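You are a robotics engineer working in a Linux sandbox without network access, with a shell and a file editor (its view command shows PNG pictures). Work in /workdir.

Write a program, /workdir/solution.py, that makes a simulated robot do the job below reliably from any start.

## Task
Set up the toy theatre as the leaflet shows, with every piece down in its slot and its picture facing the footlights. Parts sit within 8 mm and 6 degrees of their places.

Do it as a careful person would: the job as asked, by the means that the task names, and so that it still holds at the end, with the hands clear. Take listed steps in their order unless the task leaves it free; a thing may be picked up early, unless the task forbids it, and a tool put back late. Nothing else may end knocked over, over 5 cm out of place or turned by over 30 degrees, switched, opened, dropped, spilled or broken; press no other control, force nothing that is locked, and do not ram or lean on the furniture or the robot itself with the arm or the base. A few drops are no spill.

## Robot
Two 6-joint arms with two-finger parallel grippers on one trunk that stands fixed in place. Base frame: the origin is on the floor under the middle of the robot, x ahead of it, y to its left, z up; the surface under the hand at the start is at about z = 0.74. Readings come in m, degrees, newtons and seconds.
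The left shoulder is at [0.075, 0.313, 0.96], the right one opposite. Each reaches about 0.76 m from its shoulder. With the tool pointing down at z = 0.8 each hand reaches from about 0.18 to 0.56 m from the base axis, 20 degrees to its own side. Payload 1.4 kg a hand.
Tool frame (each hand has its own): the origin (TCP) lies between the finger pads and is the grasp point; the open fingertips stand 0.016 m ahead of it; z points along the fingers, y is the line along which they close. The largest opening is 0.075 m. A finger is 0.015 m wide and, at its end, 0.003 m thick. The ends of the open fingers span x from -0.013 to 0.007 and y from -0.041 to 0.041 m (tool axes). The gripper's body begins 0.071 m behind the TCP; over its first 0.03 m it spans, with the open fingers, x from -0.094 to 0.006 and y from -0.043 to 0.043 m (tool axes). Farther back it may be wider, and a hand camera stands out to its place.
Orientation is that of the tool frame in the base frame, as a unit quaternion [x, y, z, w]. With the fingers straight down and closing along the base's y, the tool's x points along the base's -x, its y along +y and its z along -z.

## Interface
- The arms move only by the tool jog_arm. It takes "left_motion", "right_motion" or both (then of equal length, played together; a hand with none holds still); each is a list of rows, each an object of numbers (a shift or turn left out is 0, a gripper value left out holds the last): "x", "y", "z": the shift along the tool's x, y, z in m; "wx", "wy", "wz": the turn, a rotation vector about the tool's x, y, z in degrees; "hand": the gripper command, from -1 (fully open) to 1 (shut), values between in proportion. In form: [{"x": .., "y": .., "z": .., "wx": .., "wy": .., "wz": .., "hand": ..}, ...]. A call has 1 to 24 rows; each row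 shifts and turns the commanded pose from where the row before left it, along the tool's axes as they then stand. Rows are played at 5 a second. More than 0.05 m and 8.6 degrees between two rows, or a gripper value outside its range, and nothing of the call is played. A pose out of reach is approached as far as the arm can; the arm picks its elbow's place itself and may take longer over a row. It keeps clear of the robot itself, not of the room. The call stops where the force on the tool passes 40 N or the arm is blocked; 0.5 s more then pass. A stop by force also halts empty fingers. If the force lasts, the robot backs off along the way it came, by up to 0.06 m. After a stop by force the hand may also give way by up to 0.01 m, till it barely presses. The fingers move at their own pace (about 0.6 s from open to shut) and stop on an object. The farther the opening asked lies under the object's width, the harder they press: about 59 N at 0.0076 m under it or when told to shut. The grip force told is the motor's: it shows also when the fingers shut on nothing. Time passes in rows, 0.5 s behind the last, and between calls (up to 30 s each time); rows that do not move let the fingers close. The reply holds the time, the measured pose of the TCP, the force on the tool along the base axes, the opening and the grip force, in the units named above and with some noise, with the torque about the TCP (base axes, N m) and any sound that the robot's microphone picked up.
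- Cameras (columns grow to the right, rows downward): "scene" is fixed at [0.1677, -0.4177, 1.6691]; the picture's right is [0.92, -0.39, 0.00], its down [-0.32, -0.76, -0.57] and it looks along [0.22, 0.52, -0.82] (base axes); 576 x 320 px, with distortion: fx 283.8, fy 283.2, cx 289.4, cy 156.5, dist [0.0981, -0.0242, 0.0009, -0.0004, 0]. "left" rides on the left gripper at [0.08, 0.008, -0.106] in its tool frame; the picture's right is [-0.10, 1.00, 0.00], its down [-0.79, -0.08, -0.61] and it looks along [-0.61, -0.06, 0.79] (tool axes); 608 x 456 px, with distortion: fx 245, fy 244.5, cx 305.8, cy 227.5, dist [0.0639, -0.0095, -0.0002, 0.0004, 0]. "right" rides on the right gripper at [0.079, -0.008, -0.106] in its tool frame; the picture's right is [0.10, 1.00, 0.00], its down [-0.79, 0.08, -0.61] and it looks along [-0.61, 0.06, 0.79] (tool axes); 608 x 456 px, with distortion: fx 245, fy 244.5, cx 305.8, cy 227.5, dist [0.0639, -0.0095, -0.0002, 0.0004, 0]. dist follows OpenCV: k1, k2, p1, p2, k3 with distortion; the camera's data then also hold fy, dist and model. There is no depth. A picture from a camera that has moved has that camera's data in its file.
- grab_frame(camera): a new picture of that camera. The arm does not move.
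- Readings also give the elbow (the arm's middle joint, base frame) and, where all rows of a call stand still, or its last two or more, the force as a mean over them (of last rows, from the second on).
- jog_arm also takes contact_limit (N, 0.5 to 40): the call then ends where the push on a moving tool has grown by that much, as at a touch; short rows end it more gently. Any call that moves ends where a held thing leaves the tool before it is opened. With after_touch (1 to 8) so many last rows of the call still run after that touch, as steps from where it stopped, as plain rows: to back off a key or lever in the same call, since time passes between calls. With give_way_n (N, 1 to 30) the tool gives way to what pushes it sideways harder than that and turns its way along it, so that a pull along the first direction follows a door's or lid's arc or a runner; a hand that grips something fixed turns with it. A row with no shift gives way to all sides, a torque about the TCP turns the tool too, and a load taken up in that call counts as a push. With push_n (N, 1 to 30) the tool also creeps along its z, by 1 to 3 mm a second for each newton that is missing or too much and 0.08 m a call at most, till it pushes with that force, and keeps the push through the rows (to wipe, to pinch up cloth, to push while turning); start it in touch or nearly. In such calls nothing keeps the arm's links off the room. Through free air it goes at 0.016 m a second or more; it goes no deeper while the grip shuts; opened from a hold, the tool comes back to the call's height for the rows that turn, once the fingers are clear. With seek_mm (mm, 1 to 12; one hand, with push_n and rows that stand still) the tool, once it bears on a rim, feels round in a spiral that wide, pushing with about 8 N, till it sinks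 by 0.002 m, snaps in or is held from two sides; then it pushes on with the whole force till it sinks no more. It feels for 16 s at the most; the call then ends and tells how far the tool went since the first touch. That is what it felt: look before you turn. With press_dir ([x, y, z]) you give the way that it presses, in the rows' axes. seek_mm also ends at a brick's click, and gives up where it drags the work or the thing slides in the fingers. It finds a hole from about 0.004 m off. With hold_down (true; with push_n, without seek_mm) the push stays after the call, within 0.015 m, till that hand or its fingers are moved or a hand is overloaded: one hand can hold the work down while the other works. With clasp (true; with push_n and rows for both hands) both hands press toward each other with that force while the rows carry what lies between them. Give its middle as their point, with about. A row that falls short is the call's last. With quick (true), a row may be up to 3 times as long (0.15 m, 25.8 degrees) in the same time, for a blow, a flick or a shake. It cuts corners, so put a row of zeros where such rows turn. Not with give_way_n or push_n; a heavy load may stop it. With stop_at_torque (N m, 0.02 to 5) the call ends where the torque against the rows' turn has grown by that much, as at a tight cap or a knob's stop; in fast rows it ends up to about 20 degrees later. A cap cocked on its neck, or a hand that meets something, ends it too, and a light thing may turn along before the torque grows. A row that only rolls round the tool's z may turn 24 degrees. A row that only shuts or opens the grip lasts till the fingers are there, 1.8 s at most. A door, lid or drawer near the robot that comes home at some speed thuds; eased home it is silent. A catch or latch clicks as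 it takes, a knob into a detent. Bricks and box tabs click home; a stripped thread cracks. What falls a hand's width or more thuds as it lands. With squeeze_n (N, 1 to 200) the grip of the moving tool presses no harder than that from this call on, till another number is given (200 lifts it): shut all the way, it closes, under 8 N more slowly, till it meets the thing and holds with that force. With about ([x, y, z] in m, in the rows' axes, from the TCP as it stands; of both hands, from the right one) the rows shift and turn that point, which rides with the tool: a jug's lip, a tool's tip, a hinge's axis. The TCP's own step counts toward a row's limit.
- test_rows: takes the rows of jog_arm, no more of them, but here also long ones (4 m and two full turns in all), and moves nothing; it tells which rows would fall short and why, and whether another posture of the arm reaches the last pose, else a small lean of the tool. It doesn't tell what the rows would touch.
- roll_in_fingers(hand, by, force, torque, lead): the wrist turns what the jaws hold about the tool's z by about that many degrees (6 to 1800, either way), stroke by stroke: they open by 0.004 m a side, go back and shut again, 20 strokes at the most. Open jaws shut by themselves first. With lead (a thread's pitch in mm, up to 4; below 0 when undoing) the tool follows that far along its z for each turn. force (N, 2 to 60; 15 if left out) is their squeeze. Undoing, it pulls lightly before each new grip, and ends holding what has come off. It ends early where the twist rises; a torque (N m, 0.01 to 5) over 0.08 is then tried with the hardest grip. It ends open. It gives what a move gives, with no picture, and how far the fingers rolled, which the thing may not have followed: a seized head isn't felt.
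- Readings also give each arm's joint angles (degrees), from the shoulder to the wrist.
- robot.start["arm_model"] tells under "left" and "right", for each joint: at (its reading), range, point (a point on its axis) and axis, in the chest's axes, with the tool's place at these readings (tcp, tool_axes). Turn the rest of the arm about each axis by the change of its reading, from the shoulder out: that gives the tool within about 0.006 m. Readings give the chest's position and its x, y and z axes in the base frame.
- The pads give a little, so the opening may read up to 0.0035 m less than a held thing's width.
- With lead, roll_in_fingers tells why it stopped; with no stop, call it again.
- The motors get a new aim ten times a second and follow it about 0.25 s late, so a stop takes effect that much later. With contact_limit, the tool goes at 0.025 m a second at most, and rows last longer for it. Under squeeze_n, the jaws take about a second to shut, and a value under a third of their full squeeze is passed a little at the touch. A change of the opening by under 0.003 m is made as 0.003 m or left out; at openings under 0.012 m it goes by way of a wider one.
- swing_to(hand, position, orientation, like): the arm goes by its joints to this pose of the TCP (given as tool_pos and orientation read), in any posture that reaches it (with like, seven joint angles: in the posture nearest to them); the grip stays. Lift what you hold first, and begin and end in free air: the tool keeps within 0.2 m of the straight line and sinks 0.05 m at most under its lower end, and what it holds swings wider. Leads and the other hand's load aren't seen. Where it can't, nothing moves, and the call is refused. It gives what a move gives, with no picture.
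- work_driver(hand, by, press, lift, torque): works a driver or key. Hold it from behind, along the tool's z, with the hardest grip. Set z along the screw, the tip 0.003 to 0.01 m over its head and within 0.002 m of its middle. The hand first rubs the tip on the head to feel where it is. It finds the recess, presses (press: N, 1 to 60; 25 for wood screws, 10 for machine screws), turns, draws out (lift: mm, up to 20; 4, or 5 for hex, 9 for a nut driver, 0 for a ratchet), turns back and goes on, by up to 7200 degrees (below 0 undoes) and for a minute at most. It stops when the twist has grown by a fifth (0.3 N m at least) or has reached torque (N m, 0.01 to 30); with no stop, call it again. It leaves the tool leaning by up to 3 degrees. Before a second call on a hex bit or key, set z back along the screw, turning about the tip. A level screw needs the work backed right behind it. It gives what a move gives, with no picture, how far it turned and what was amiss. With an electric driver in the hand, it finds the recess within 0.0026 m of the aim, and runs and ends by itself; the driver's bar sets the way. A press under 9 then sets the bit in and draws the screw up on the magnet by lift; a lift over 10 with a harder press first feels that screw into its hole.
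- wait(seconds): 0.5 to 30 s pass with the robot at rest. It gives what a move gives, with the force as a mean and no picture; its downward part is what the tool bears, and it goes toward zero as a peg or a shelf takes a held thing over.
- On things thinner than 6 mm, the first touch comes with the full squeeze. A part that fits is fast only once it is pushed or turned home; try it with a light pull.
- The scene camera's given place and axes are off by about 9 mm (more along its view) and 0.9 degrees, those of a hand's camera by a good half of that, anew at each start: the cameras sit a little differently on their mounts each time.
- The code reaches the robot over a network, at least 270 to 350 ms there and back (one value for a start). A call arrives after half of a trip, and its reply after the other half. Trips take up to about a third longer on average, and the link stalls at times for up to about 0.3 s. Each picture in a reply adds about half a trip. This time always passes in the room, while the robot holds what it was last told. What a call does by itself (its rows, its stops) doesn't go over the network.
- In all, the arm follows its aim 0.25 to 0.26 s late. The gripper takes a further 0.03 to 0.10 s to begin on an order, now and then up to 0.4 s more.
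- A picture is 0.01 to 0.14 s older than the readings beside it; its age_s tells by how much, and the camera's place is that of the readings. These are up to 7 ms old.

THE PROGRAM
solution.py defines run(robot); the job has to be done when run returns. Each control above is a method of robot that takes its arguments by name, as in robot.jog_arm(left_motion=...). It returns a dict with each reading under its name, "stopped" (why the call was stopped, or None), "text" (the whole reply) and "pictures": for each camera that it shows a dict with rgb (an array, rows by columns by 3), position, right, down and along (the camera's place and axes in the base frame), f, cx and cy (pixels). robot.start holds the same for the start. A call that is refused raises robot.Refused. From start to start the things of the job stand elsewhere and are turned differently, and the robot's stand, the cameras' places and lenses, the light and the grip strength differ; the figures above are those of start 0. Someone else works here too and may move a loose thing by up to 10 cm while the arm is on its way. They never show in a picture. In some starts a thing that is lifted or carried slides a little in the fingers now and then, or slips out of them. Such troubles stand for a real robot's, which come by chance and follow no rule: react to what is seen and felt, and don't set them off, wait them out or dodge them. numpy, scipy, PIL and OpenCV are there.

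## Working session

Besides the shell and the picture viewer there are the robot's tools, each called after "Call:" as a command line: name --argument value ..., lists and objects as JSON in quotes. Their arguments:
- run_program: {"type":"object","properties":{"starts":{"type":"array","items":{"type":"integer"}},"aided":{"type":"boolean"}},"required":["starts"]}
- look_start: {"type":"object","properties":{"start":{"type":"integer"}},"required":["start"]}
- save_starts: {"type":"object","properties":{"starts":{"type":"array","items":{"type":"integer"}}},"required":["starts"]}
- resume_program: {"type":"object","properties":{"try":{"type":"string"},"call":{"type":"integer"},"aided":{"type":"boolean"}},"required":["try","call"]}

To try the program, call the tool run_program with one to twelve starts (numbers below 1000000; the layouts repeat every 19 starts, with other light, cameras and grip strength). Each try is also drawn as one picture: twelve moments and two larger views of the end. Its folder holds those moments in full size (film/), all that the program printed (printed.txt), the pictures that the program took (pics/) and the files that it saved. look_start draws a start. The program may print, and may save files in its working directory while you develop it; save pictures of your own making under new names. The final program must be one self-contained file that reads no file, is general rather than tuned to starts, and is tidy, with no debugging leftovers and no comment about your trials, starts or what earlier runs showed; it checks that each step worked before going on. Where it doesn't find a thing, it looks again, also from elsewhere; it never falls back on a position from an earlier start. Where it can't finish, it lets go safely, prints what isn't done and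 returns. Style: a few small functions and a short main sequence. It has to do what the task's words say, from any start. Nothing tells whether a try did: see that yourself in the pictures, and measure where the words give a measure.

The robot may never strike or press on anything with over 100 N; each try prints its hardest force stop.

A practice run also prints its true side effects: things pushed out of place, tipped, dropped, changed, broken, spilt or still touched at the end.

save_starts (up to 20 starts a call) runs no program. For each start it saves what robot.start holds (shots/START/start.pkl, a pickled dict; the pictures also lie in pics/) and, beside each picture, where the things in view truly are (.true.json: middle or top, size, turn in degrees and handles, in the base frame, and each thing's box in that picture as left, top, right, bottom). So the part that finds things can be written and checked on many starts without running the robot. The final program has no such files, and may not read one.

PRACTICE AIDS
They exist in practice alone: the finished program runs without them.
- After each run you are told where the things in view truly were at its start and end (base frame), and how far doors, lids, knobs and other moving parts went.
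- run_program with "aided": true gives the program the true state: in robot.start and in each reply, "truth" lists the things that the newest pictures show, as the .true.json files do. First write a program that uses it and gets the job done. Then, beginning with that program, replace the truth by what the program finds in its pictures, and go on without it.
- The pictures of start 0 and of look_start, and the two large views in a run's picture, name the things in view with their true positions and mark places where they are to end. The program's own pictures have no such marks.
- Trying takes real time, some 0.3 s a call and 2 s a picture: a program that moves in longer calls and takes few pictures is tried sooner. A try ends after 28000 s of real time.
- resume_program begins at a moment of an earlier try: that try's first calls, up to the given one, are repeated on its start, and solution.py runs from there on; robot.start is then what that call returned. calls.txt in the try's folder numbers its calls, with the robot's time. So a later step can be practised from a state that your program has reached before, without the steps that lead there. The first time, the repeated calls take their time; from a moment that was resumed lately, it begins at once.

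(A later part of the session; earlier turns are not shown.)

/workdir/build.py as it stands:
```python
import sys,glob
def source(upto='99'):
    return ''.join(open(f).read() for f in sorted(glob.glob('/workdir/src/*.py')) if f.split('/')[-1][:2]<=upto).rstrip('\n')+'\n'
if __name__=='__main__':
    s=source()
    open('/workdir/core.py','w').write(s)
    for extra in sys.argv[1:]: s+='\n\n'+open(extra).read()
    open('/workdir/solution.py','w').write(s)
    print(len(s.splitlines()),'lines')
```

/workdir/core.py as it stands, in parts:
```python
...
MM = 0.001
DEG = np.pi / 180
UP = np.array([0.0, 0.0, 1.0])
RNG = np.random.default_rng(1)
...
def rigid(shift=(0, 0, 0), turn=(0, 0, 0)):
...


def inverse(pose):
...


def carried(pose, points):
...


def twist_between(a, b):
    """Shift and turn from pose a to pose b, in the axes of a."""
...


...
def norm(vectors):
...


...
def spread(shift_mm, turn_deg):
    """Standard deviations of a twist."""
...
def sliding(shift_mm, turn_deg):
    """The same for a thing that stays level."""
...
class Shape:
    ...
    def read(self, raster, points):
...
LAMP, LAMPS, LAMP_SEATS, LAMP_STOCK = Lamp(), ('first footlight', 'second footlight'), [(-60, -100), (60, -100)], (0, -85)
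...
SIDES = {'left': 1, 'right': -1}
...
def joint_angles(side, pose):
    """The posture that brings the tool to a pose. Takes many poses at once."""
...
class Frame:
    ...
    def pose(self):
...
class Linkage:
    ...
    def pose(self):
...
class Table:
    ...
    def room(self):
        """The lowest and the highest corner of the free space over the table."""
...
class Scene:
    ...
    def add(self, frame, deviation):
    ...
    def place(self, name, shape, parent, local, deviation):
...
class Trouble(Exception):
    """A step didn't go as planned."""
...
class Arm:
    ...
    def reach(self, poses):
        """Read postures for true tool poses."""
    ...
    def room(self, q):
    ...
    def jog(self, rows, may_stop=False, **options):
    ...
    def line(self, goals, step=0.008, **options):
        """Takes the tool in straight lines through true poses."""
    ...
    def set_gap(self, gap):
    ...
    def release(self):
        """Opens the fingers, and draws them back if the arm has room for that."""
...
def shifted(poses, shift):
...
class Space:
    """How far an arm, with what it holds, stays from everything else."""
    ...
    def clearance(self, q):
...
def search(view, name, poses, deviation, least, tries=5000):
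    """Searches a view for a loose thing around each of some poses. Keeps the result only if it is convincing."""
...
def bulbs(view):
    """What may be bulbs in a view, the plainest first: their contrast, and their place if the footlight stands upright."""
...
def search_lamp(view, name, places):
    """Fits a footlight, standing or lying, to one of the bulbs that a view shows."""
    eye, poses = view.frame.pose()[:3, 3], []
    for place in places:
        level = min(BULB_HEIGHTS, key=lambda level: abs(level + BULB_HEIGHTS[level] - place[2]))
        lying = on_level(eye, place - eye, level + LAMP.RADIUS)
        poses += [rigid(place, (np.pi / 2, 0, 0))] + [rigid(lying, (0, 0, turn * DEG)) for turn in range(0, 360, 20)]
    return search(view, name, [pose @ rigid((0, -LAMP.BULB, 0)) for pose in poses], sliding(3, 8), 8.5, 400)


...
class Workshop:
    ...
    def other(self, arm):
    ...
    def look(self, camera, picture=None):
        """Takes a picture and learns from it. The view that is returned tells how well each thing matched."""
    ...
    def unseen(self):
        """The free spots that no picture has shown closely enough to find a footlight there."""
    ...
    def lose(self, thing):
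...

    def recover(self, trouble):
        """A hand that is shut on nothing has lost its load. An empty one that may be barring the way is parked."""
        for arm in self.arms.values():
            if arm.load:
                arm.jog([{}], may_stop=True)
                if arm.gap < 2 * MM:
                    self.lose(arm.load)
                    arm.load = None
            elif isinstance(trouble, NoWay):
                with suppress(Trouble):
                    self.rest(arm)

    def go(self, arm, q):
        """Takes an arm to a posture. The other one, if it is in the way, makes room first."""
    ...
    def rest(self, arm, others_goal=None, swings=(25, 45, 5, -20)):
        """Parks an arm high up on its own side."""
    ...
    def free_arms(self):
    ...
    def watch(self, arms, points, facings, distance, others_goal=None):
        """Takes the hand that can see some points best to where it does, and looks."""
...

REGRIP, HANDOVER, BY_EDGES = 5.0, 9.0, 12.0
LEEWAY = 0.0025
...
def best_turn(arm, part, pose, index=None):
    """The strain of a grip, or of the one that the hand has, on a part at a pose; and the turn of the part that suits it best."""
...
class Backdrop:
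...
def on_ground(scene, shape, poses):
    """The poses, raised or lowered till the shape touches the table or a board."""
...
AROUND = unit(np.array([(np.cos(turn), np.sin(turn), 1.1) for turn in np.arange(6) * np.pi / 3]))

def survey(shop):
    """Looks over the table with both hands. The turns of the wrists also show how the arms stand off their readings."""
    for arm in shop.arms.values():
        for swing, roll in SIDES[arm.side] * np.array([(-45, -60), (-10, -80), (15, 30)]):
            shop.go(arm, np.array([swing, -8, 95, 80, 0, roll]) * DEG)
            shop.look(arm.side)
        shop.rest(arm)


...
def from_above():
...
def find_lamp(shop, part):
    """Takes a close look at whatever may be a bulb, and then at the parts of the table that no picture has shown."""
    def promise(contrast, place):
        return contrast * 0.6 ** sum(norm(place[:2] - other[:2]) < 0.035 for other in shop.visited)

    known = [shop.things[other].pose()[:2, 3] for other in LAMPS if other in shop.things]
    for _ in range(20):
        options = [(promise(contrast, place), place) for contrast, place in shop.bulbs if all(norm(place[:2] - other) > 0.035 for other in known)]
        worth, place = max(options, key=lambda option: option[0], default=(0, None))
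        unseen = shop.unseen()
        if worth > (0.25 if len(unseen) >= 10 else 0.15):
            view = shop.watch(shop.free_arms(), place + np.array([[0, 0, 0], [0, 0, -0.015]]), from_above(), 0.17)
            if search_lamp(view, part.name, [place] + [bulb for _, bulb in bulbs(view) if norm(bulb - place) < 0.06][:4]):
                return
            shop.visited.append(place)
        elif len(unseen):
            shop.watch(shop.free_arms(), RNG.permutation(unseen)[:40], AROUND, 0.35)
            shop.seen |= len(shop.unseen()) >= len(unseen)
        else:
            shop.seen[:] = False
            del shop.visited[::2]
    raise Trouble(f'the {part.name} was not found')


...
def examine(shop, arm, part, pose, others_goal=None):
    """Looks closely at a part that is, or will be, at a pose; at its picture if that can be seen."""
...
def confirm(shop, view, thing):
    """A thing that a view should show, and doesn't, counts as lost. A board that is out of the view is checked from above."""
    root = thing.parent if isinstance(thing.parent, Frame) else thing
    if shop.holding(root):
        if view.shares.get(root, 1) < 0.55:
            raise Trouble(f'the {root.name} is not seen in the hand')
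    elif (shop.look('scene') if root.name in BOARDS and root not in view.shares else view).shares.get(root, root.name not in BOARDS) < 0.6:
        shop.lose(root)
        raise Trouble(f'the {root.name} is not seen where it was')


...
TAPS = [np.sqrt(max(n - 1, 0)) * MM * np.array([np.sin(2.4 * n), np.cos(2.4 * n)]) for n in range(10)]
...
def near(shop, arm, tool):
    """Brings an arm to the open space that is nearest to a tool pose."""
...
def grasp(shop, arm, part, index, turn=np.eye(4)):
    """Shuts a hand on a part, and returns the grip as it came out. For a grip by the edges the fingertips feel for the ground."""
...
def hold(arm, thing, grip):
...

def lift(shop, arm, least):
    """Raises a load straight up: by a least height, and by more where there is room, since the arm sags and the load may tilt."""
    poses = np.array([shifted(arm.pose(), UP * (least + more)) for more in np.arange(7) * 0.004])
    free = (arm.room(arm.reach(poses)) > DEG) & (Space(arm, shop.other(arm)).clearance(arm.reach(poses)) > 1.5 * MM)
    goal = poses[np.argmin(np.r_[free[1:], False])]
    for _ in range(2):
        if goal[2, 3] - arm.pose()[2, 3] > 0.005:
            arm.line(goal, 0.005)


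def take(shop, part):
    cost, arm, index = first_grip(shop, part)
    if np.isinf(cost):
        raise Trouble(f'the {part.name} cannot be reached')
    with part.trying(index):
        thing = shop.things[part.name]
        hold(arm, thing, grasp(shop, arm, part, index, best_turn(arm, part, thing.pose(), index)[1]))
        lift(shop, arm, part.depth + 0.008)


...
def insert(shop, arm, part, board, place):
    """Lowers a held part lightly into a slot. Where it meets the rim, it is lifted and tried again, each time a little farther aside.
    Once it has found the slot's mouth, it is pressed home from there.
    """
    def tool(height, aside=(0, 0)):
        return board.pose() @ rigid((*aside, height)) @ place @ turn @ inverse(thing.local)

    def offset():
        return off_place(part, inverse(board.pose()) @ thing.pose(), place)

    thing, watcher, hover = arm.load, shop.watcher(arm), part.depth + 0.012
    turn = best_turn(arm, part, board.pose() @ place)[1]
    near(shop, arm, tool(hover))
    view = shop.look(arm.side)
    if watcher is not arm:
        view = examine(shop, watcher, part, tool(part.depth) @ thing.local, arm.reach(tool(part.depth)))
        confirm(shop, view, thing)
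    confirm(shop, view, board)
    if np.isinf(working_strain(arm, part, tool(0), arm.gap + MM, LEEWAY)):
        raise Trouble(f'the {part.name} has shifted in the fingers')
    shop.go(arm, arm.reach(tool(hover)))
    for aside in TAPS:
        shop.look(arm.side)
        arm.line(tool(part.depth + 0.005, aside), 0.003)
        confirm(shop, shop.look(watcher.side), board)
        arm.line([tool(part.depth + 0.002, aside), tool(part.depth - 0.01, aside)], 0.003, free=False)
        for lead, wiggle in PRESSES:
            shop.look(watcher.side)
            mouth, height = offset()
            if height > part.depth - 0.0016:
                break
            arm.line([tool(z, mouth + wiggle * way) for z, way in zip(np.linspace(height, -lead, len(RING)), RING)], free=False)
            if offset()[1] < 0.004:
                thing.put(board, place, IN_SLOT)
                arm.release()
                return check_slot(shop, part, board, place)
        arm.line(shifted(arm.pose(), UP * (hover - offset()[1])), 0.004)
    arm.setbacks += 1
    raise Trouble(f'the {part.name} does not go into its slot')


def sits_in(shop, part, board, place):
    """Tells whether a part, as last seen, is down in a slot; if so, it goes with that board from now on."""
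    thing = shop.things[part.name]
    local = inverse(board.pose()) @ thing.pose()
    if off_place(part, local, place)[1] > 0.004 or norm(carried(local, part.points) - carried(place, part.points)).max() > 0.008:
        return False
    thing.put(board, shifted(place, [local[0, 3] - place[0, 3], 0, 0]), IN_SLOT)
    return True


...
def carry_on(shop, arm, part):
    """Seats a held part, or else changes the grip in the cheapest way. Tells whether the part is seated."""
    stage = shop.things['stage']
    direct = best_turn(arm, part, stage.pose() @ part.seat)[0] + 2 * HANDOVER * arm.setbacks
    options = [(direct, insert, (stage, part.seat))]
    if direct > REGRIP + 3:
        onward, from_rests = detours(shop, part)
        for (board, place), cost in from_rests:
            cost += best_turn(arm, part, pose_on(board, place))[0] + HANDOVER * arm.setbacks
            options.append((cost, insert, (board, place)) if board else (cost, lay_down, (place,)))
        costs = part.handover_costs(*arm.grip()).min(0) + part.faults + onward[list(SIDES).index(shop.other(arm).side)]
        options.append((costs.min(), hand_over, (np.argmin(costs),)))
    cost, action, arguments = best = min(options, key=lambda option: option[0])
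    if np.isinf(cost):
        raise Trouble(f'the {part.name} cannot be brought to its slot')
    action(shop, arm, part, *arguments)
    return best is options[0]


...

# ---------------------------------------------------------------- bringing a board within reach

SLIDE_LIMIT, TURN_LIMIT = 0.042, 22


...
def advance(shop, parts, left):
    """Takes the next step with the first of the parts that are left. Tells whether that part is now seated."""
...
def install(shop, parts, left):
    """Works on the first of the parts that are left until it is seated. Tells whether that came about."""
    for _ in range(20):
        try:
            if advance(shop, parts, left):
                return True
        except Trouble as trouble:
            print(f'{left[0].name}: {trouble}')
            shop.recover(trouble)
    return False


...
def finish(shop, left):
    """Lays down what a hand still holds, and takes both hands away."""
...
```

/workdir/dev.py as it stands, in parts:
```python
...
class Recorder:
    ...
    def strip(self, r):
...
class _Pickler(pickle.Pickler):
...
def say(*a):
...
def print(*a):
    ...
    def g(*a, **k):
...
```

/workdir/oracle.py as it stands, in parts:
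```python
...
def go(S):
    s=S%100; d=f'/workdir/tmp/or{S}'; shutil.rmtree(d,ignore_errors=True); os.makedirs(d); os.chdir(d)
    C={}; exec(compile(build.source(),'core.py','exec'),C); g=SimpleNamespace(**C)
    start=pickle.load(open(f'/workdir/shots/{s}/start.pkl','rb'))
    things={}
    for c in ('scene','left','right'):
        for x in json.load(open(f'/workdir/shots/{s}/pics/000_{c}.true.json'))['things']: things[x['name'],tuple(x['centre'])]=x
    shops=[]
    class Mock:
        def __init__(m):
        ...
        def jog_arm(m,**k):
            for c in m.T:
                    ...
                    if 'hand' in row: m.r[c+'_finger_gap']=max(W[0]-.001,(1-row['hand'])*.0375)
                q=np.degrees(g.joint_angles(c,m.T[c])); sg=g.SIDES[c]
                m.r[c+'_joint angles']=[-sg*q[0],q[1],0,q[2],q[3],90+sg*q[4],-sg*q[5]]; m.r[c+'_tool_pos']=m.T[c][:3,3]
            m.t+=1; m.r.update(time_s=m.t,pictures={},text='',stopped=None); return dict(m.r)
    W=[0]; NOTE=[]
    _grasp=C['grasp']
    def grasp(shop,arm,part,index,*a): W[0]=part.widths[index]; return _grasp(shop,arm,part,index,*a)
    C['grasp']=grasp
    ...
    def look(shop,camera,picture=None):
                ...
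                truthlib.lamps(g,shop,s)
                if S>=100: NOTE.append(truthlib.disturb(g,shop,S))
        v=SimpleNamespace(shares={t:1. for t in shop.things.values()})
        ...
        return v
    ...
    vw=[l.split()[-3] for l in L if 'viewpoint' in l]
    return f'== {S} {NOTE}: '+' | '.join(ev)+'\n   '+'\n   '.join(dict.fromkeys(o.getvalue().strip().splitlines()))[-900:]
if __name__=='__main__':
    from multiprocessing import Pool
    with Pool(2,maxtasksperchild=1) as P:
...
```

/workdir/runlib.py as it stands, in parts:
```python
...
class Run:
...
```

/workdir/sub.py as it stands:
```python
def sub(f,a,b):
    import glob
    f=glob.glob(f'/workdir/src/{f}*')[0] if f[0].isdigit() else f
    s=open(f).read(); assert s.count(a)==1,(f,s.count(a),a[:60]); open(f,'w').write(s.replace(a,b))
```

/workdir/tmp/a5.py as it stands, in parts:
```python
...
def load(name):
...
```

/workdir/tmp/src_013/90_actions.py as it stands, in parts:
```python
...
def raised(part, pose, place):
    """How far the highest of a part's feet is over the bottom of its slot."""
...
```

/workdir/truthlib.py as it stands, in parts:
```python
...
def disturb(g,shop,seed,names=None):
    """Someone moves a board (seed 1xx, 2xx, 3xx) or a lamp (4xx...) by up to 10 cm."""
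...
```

```bash
cd /workdir && cat > tmp/e3.py <<'E'
import sys; sys.path.insert(0,'.')
from sub import sub
sub('90', '''def lift(shop, arm, least):
    """Raises a load straight up: by a least height, and by more where there is room, since the arm sags and the load may tilt."""
    poses = np.array([shifted(arm.pose(), UP * (least + more)) for more in np.arange(7) * 0.004])
    free = (arm.room(arm.reach(poses)) > DEG) & (Space(arm, shop.other(arm)).clearance(arm.reach(poses)) > 1.5 * MM)
    goal = poses[np.argmin(np.r_[free[1:], False])]
    for _ in range(2):
''', '''def raised(shop, arm, tool, least, more):
    """A tool pose, raised by a least height, and by as much more as there is room for."""
    poses = np.array([shifted(tool, UP * height) for height in np.linspace(least, least + more, 7)])
    free = (arm.room(arm.reach(poses)) > DEG) & (Space(arm, shop.other(arm)).clearance(arm.reach(poses)) > 1.5 * MM)
    return poses[np.argmin(np.r_[free[1:], False])]


def can_lift(arm, height):
    return arm.room(arm.reach(shifted(arm.pose(), UP * height))) > 0


def lift(shop, arm, least):
    """Raises a load straight up, with some height to spare, since the arm sags and the load may tilt."""
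    goal = raised(shop, arm, arm.pose(), least, 0.024)
    for _ in range(2):
''')
sub('90', '''        hold(arm, thing, grasp(shop, arm, part, index, best_turn(arm, part, thing.pose(), index)[1]))
        lift(shop, arm, part.depth + 0.008)
''', '''        grip = grasp(shop, arm, part, index, best_turn(arm, part, thing.pose(), index)[1])
        if not can_lift(arm, part.depth + 0.008):
            arm.release()
            raise Trouble(f'the {part.name} cannot be lifted by this grip')
        hold(arm, thing, grip)
        lift(shop, arm, part.depth + 0.008)
''')
sub('90', '''    thing, watcher, hover = arm.load, shop.watcher(arm), part.depth + 0.012
    turn = best_turn(arm, part, board.pose() @ place)[1]
    near(shop, arm, tool(hover))
''', '''    def hovering():
        return raised(shop, arm, tool(part.depth), 0.003, 0.009)

    def watch_from_aside():
        return examine(shop, shop.other(arm), part, tool(part.depth) @ thing.local, arm.reach(tool(part.depth)))

    thing, watcher = arm.load, shop.watcher(arm)
    turn = best_turn(arm, part, board.pose() @ place)[1]
    near(shop, arm, hovering())
''')
sub('90', '''        view = examine(shop, watcher, part, tool(part.depth) @ thing.local, arm.reach(tool(part.depth)))
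''', '''        view = watch_from_aside()
''')
sub('90', '''    shop.go(arm, arm.reach(tool(hover)))
    for aside in TAPS:
''', '''    shop.go(arm, arm.reach(hovering()))
    for count, aside in enumerate(TAPS):
        if count % 3 == 1 and watcher is arm:
            watch_from_aside()
''')
sub('90', '''        arm.line(shifted(arm.pose(), UP * (hover - offset()[1])), 0.004)
    arm.setbacks += 1
''', '''        arm.line(raised(shop, arm, arm.pose(), part.depth + 0.004 - offset()[1], 0.009), 0.004)
    arm.setbacks += 2
''')
sub('90', "norm(carried(local, part.points) - carried(place, part.points)).max() > 0.008:", "norm(carried(local, part.points) - carried(place, part.points)).mean() > 0.007:")
sub('90', '''    """Seats a held part, or else changes the grip in the cheapest way. Tells whether the part is seated."""
    stage = shop.things['stage']
    direct = best_turn(arm, part, stage.pose() @ part.seat)[0] + 2 * HANDOVER * arm.setbacks
    options = [(direct, insert, (stage, part.seat))]
''', '''    """Seats a held part, or else changes the grip in the cheapest way. Tells whether the part is seated.

    The more setbacks there have been with this grip, the sooner another way is tried.
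    """
    stage = shop.things['stage']
    direct = best_turn(arm, part, stage.pose() @ part.seat)[0] + 6 * arm.setbacks
    options = [(direct, insert, (stage, part.seat)), (LAST_RESORT, put_aside, ())]
''')
sub('90', "[0] + HANDOVER * arm.setbacks\n", "[0] + RNG.uniform(2, 5) * arm.setbacks\n")
sub('90', '''    cost, action, arguments = best = min(options, key=lambda option: option[0])
    if np.isinf(cost):
        raise Trouble(f'the {part.name} cannot be brought to its slot')
''', '''    _, action, arguments = best = min(options, key=lambda option: option[0])
    arm.setbacks += 1
''')
sub('80', "REGRIP, HANDOVER, BY_EDGES = 5.0, 9.0, 12.0", "REGRIP, HANDOVER, BY_EDGES, LAST_RESORT = 5.0, 9.0, 12.0, 150.0")
s=open('src/70_looking.py').read(); a=s.index("    def recover("); b=s.index("    def go(")
open('src/70_looking.py','w').write(s[:a]+s[b:])
sub('90', '''

# ---------------------------------------------------------------- bringing a board within reach
''', '''

def secure(shop, arm):
    """A load that is gone, or that can't be drawn out of a slot, is given up as lost. One that is low down is lifted clear."""
    thing = arm.load
    arm.jog([{}], may_stop=True)
    sunk = (on_ground(shop.scene, thing.shape, thing.pose()[None])[0] - thing.pose())[2, 3]
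    if arm.gap < 2 * MM or (sunk > 0 and not can_lift(arm, sunk + 0.004)):
        shop.lose(thing)
        arm.release()
    elif sunk > -0.002:
        lift(shop, arm, sunk + 0.004)


def find_load(shop, arm):
    """Finds how far a cutout has swung round in the fingers, without moving it."""
    thing, tool = arm.load, arm.pose()
    poses = [tool @ rigid(turn=(0, turn * DEG, 0)) @ thing.local for turn in range(0, 360, 15)]
    around = np.array([carried(pose, thing.shape.middle) for pose in poses])
    for facing in (None, tool[:3, 1], -tool[:3, 1]):
        view = shop.look('scene') if facing is None else shop.watch(shop.free_arms(), around, facing, 0.3)
        if search(view, thing.name, poses, spread([6, 6, 1], [1, 1, 8]), 15):
            return hold(arm, thing, inverse(thing.pose()) @ tool)


def recover(shop, trouble):
    """Sees to what the hands hold, and parks an empty one that may be barring the way."""
    for arm in shop.arms.values():
        with suppress(Trouble):
            if arm.load:
                secure(shop, arm)
            elif isinstance(trouble, NoWay):
                shop.rest(arm)
            if arm.load and isinstance(trouble, Swung) and arm.gap < 0.01:
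                find_load(shop, arm)


# ---------------------------------------------------------------- bringing a board within reach
''')
sub('99', "shop.recover(trouble)", "recover(shop, trouble)")
sub('85', "            raise Trouble(f'the {root.name} is not seen in the hand')", "            raise Swung(f'the {root.name} is not seen in the hand')")
sub('85', '''def survey(shop):''', '''class Swung(Trouble):
    """A load isn't where the hand should hold it."""


def survey(shop):''')
sub('85', '''            view = shop.watch(shop.free_arms(), place + np.array([[0, 0, 0], [0, 0, -0.015]]), from_above(), 0.17)
            if search_lamp(view, part.name, [place] + [bulb for _, bulb in bulbs(view) if norm(bulb - place) < 0.06][:4]):
                return
            shop.visited.append(place)
        elif len(unseen):
            shop.watch(shop.free_arms(), RNG.permutation(unseen)[:40], AROUND, 0.35)
            shop.seen |= len(shop.unseen()) >= len(unseen)
        else:
            shop.seen[:] = False
            del shop.visited[::2]
''', '''            view = shop.watch(shop.free_arms(), place + np.array([[0, 0, 0], [0, 0, -0.015]]), RNG.permutation(AROUND)[:3], 0.17)
            places = [place] + [bulb for _, bulb in bulbs(view) if norm(bulb - place) < 0.06][:4]
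            shop.visited.append(place)
        elif len(unseen):
            view = shop.watch(shop.free_arms(), RNG.permutation(unseen)[:40], AROUND, 0.35)
            places = [bulb for _, bulb in bulbs(view) if is_new(bulb)][:3]
            shop.seen |= len(shop.unseen()) >= len(unseen)
        else:
            shop.seen[:], shop.visited = False, shop.visited[::2]
            continue
        if search_lamp(view, part.name, places):
            return
''')
sub('85', '''    known = [shop.things[other].pose()[:2, 3] for other in LAMPS if other in shop.things]
    for _ in range(20):
        options = [(promise(contrast, place), place) for contrast, place in shop.bulbs if all(norm(place[:2] - other) > 0.035 for other in known)]
''', '''    def is_new(place):
        return all(norm(place[:2] - shop.things[name].pose()[:2, 3]) > 0.035 for name in LAMPS if name in shop.things)

    for _ in range(20):
        options = [(promise(contrast, place), place) for contrast, place in shop.bulbs if is_new(place)]
''')
sub('70', "sliding(3, 8), 8.5, 400)", "sliding(3, 8), 7.5, 400)")
E
python3 tmp/e3.py && python3 build.py && cat > tmp/w6.py <<'E'
import sys; sys.path.insert(0,'.')
import numpy as np, core, time
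from core import *
from runlib import Run
np.set_printoptions(precision=1, suppress=True, linewidth=200)
r = Run('runs/020_start39')
for c in (345, 383, 393, 395):
    shop, cam, pic = r.shop(c, vars(core)); v=shop.look(cam, pic); arm=shop.arms['left']; thing=arm.load; tool=arm.pose(); old=thing.local
    poses = [tool @ rigid(turn=(0, turn * DEG, 0)) @ thing.local for turn in range(0, 360, 15)]
    t=time.time(); ok=search(v, thing.name, poses, spread([6, 6, 1], [1, 1, 8]), 15)
    print(c, cam, ok, round(time.time()-t), twist_between(tool, thing.pose()@inverse(old))/spread(1,1), carried(thing.pose(), thing.shape.middle)*1000, v.shares.get(thing))
E
python3 tmp/w6.py
```

```text
2347 lines
345 right True 4 [   0.2    1.     0.7    3.4 -117.7   -3.4] [479.   38.4 941.8] 0.8816950037316046
383 right True 4 [  -1.4    7.4   -3.    -3.3 -121.8    1. ] [517.6  -7.8 943.9] 0.8104631056089693
393 right True 4 [  -4.     3.5   -2.     0.2 -120.     1.1] [508.8  -2.8 903.4] 0.7700781275572142
395 scene False 1 [ 0.  0.  0. -0. -0.  0.] [ 394.3 -102.   922.1] None
```

```bash
cd /workdir && cat > tmp/e4.py <<'E'
import sys; sys.path.insert(0,'.')
from sub import sub
sub('90', '''    if arm.gap < 2 * MM or (sunk > 0 and not can_lift(arm, sunk + 0.004)):
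        shop.lose(thing)
        arm.release()
''', '''    if arm.gap < 2 * MM:
        shop.lose(thing)
        arm.load = None
    elif sunk > 0 and not can_lift(arm, sunk + 0.004):
        shop.lose(thing)
        arm.release()
''')
sub('oracle.py', "    s=S%100; d=", "    seed=S//1000; R=np.random.default_rng(S); K=S%1000; s=S%100; d=")
sub('oracle.py', "if S>=100: NOTE.append(truthlib.disturb(g,shop,S))", '''if K>=100: NOTE.append(truthlib.disturb(g,shop,S))
                if seed:
                    C['RNG'].standard_normal(seed)
                    for a in shop.arms.values():
                        a.link.errors[:6]=R.standard_normal(6)*a.link.OFFSET*1.2; a.link.foot.local=g.rigid(R.standard_normal(3)*[.012,.008,.004])
        elif seed:
            for n in ('stage',*g.HOLDERS):
                t=shop.things[n]; back=OFF.get(n,np.zeros(3)); new=back*.8+R.standard_normal(3)*[1,1,0]*(.006 if R.uniform()<.02 else .0004); OFF[n]=new; t.local=g.shifted(t.local,new-back)
            for a in shop.arms.values():
                if a.load and (camera==shop.watcher(a).side):
                    first=SEEN.get(a.side) is not a.load; SEEN[a.side]=a.load
                    big=R.uniform()<(.15 if first else .01); k=(4,6) if big else (1.5,.6) if first else (.2,.1)
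                    if a.load.shape is g.LAMP: k=k[0]/2,k[1]
                    e=R.standard_normal(6)*g.spread([k[0],0,k[0]],[0,k[1],0]); a.load.local=g.rigid(e[:3],e[3:])@a.load.local
                if not a.load: SEEN[a.side]=None''')
sub('oracle.py', "    W=[0]; NOTE=[]\n", "    W=[0]; NOTE=[]; OFF={}; SEEN={}\n")
sub('oracle.py', "q=np.degrees(g.joint_angles(c,m.T[c])); sg=g.SIDES[c]", "if c+'_motion' not in k: continue\n                T=m.T[c]@g.rigid(R.standard_normal(3)*.001*bool(seed),R.standard_normal(3)*.003*bool(seed)); q=np.degrees(g.joint_angles(c,T)); sg=g.SIDES[c]")
sub('oracle.py', "m.r[c+'_tool_pos']=m.T[c][:3,3]", "m.r[c+'_tool_pos']=T[:3,3]")
sub('oracle.py', '''    return f'== {S} {NOTE}: '+' | '.join(ev)+'\\n   '+'\\n   '.join(dict.fromkeys(o.getvalue().strip().splitlines()))[-900:]''', '''    import collections,re
    msgs=collections.Counter(re.sub(r'^\\[\\d+\\] ','',l) for l in o.getvalue().strip().splitlines() if not l.startswith('calls'))
    return f'== {S} {NOTE} {len(L)}: '+' '.join(e.split()[0][0] for e in ev)+' | '+'; '.join(f'{m} x{n}' if n>1 else m for m,n in msgs.items())[-900:]''')
E
python3 tmp/e4.py && cat truthlib.py | tail -32 && timeout 570 python3 oracle.py 1001 1004 1002 1003 1007 1014
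```

```text
        name={'theatre stage':'stage','scenery holder':'left holder' if x['centre'][1]>0 else 'right holder'}.get(x['name'])
        if name: shop.found(g.put_loose(shop.scene,name,g.board_pose(name,*x['centre'][:2],x['yaw']*g.DEG)))
    lamps(g,shop,s,lamp_turn)
def lamps(g,shop,s,lamp_turn=0):
    T=things_of(s)
    L=[x for x in T if 'foot' in x['name']]
    if len(L)<2: L.append(dict(centre=[.485,.381,.76]))
    for n,x in zip(g.LAMPS,L):
        c=x['centre']
        g.put_loose(shop.scene,n,g.rigid((c[0],c[1],g.TABLE_Z+g.LAMP.PEG),(np.pi/2,0,0)) if c[2]>.757 else g.rigid(c,(0,0,(x['yaw']+lamp_turn)*g.DEG))@g.rigid((0,-.006,0)))
def shop_for(g,s,**k):
    start=pickle.load(open(f'/workdir/shots/{s}/start.pkl','rb'))
    shop=g.Workshop(SimpleNamespace(start=start))
    for c in ('scene','left','right'): shop.look(c,start['pictures'][c])
    leaflet=shop.things['leaflet'].pose() if 'leaflet' in shop.things else None
    shop=g.Workshop(SimpleNamespace(start=start)); fill(g,shop,s,**k)
    if leaflet is not None: shop.found(g.put_loose(shop.scene,'leaflet',leaflet))
    return shop

def disturb(g,shop,seed,names=None):
    """Someone moves a board (seed 1xx, 2xx, 3xx) or a lamp (4xx...) by up to 10 cm."""
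    r=np.random.default_rng(seed); names=names or (['left holder','right holder','stage']+list(g.LAMPS))[seed//100-1:seed//100]
    t=shop.things[r.choice(names)]; old=t.local
    for _ in range(300):
        a=r.uniform(0,2*np.pi); d=r.uniform(.05,.1); turn=r.uniform(-20,20)
        t.local=g.rigid(old[:3,3]+d*np.array([np.cos(a),np.sin(a),0]),(0,0,turn*g.DEG))@g.rigid(-old[:3,3])@old
        moving=shop.scene.with_riders(t)
        P=g.carried(t.pose(),t.shape.balls()[0] if t.shape is g.LAMP else t.shape.edges(None)[0][::5])
        if g.gap_around(shop,P,moving)>(.012 if t.shape is g.LAMP else .004) and shop.table.beyond(P).max()<-.01 and all(t.shape.distance(g.carried(g.inverse(t.pose()),o.pose()[:3,3]))>.012 for o in shop.things.values() if o not in moving):
            if t.name in shop.homes: shop.homes[t.name]=t.pose()
            return t.name,np.round(t.pose()[:2,3]-old[:2,3],3).tolist(),round(turn)
    t.local=old
== 1001 [] 408: H R R R | The theatre is set up.
== 1004 [] 437: S R R R R | The theatre is set up.
== 1002 [] 394: S H R R | The theatre is set up.
== 1003 [] 488: S S H R R R R R | The theatre is set up.
== 1007 [] 473: S S H R R R R R | castle: a short move is beyond the left arm; The theatre is set up.
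== 1014 [] 469: S H H H H H H H R R R R | sky: the hands have no place to meet x5; The theatre is set up.
```

```bash
cd /workdir && grep -B7 -A3 "PRINT castle" tmp/or1007/dev.txt | cut -c1-170; grep -A40 "TAKE  sky" tmp/or1014/dev.txt | grep -v "look\|line\|viewp" | cut -c1-150 | head -36
```

```text
[134 372s] look right left ho:1.00 castle:1.00 right h:1.00 leaflet:1.00 stage:1.00  grip[ 2.   0.   1.   0.  -0.6  0. ] seat[-1.9 52.5 -4.6  1.   1.  -0.3]
[135 374s] look left left ho:1.00 castle:1.00 right h:1.00 leaflet:1.00 stage:1.00  grip[ 2.   0.   1.   0.  -0.6  0. ] seat[ 0.  33.8 -0.6  0.  -0.  -0.2]
[136 375s]   line left miss [ 0.   0.6 -1.4] [0.  0.1 0.1] F [1.2, 0.0, -0.2]
[136 375s] look right left ho:1.00 castle:1.00 right h:1.00 leaflet:1.00 stage:1.00  grip[ 2.   0.   1.3  0.  -0.7  0. ] seat[-1.1 25.9 -0.1 -0.  -0.1 -0.2]
[137 377s]   line left miss [0.9 0.7 0.7] [-0.   0.1 -0.4] F [1.2, 0.0, -0.2]
[137 377s] look right left ho:1.00 castle:1.00 right h:1.00 leaflet:1.00 stage:1.00  grip[-3.1  0.   5.   0.   8.7  0. ] seat[ 9.2 17.2 -0.1 -0.   0.4  9.3]
[137 377s]   off_place castle [-91. -36.  17.] [-100.  -36.    0.] -> ([12.8  0.1] 0.0193) cpu 0.0
[137 377s] PRINT castle: a short move is beyond the left arm
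[139 381s]   line left miss [ 1.  -1.2  0. ] [-0.1 -0.3 -0.2] F [1.2, 0.0, -0.2]
[139 381s] INSERT  left castle left holder [-60.  30.   0.]
[141 388s] look left left ho:1.00 castle:1.00 right h:1.00 leaflet:1.00 stage:1.00  grip[-3.1  0.   5.   0.   8.7  0. ] seat[-3.5 49.6  1.3 -1.1 -0.5 -0.3]
[214 595s] TAKE  sky
[214 595s]   first_grip  sky -> (19.1 left 122) cpu 5.5
[214 595s]   grip [108.  44.   0.] z [-0.5  -0.87  0.  ] y [-0. -0. -1.]
[214 595s] GRASP  left sky 122 [0. 0. 0.]
[220 611s]   got [ 1.   0.  -0.9  0.  -0.3  0. ] gap 0.004
[220 611s] HOLD left sky [108.  45.   0.]
[221 614s] HAND_OVER  left sky 187
[221 614s] PRINT sky: the hands have no place to meet
[222 615s] HAND_OVER  left sky 187
[222 615s] PRINT sky: the hands have no place to meet
[223 616s] HAND_OVER  left sky 187
[223 616s] PRINT sky: the hands have no place to meet
[224 618s] HAND_OVER  left sky 187
[224 618s] PRINT sky: the hands have no place to meet
[225 619s] HAND_OVER  left sky 187
[225 619s] PRINT sky: the hands have no place to meet
[226 620s] HAND_OVER  left sky 366
[231 644s]   grip [-76. 152.   0.] z [ 0.64 -0.77  0.  ] y [0. 0. 1.]
[231 644s] GRASP  right sky 366 [0. 0. 0.]
[236 655s]   got [-1.   0.  -0.   0.   0.3  0. ] gap 0.004
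[236 655s] HOLD right sky [-77. 151.   0.]
[238 659s] HAND_OVER  right sky 92
[243 680s]   grip [  0. 148.   0.] z [-0.64 -0.77  0.  ] y [0. 0. 1.]
[243 680s] GRASP  left sky 92 [0. 0. 0.]
[248 691s]   got [-0.9  0.   0.1  0.  -0.   0. ] gap 0.004
[248 691s] HOLD left sky [ -1. 148.   0.]
```

```bash
cd /workdir && python3 - <<'E'
from sub import sub
sub('80', "        self.faults += 2 * alike\n        yield\n        self.faults -= 1.5 * alike", "        self.faults += 4 * alike\n        yield\n        self.faults -= 3.5 * alike")
sub('99', "for _ in range(20):", "for _ in range(30):")
E
cp -r src tmp/src_021; python3 oracle.py $(seq 2000 2018) $(seq 3000 3018) > tmp/or_all.txt 2>&1; cut -c1-330 tmp/or_all.txt
```

```text
Still running in the background as job /tmp/bash_jobs.1000/a8b42b3a1911 (pid 23177).
```

```bash
sleep 570; wc -l /workdir/tmp/or_all.txt
```

```text
38 /workdir/tmp/or_all.txt
```

```bash
cd /workdir; sed 's/The theatre is set up./OK/' tmp/or_all.txt | cut -c1-300
```

```text
== 2000 [] 343: R | OK
== 2001 [] 443: S H H H R R R | OK
== 2002 [] 343: R | OK
== 2003 [] 488: S S H R R R R R | OK
== 2004 [] 410: S R R R | OK
== 2005 [] 383: S R R | OK
== 2006 [] 370: R R | OK
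== 2007 [] 504: S S H H R R R R R R | tree: the tree has shifted in the fingers; OK
== 2008 [] 397: R R R | OK
== 2009 [] 413: H R R R R | teal wave: the teal wave has shifted in the fingers; OK
== 2010 [] 329: S | OK
== 2011 [] 316:  | OK
== 2012 [] 453: S H R R R R R | cliff: the cliff has shifted in the fingers; OK
== 2013 [] 370: R R | OK
== 2014 [] 455: S S R R R R R | cliff: the cliff has shifted in the fingers; OK
== 2015 [] 376: H H H R | OK
== 2016 [] 370: R R | OK
== 2017 [] 394: S H R R | OK
== 2018 [] 410: S R R R | OK
== 3000 [] 370: R R | OK
== 3001 [] 443: S H H H R R R | OK
== 3002 [] 367: S H R | OK
== 3003 [] 524: S S H R R R R R R R | blue wave: the blue wave has shifted in the fingers; OK
== 3004 [] 410: S R R R | OK
== 3005 [] 383: S R R | OK
== 3006 [] 410: S R R R | OK
== 3007 [] 472: S S H H R R R R | OK
== 3008 [] 397: R R R | OK
== 3009 [] 397: R R R | OK
== 3010 [] 340: S H | OK
== 3011 [] 316:  | OK
== 3012 [] 413: H R R R R | cliff: the cliff has shifted in the fingers; OK
== 3013 [] 370: R R | OK
== 3014 [] 423: S S R R R | OK
== 3015 [] 436: L L H H R R | OK
== 3016 [] 375: R R R | teal wave: the teal wave has shifted in the fingers; OK
== 3017 [] 410: S H H R R R | sky: the sky has shifted in the fingers; OK
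== 3018 [] 437: S R R R R | OK
```

```bash
cd /workdir && cat > tmp/drop.py <<'E'
import re as _re
_SETS = [['teal wave', 'ship', 'lighthouse'], ['blue wave', 'castle', 'tree'], ['cliff', 'sky', 'arch'], ['first footlight', 'second footlight', 'ship'], ['tree', 'teal wave', 'arch']]
_DROPPED, _DR = set(), np.random.default_rng()
_follow2 = Arm.follow
def _dropping(self, postures, free=True, **k):
    import sys
    if self.load and self.load.name not in _DROPPED and sys._getframe(1).f_code.co_name == 'travel':
        _DROPPED.add(self.load.name); n = max(1, int(len(postures) * _DR.uniform(0.1, 0.9)))
        _follow2(self, postures[:n], free, **k)
        say('DROP', self.load.name, carried(self.load.pose(), self.load.shape.middle) * 1000)
        self.set_gap(0.03); self.set_gap(0); raise Trouble('dropped on purpose')
    _follow2(self, postures, free, **k)
Arm.follow = _dropping
def work_through(shop, parts, left):
    m = _re.search(r'start(\d+)', os.getcwd()); k = int(m[1]) if m else int(abs(shop.robot.start['left_tool_pos'][0]) * 1e4)
    chosen = [p for n in _SETS[k % 5] for p in parts if p.name == n]; builtins.print(os.getcwd(), [p.name for p in chosen])
    known = parts if chosen[0].is_lamp else parts[2:]
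    for i, p in enumerate(chosen):
        for _ in range(9):
            try:
                if advance(shop, known, chosen[i:]): print(p.name, 'seated'); break
            except Trouble as trouble:
                print(f'{p.name}: {trouble}'); recover(shop, trouble)
        else:
            print(p.name, 'GIVEN UP'); finish(shop, [p]); known = [q for q in known if q is not p]
    return chosen[:1]
E
python3 build.py dev.py tmp/drop.py
```

```text
2480 lines
```

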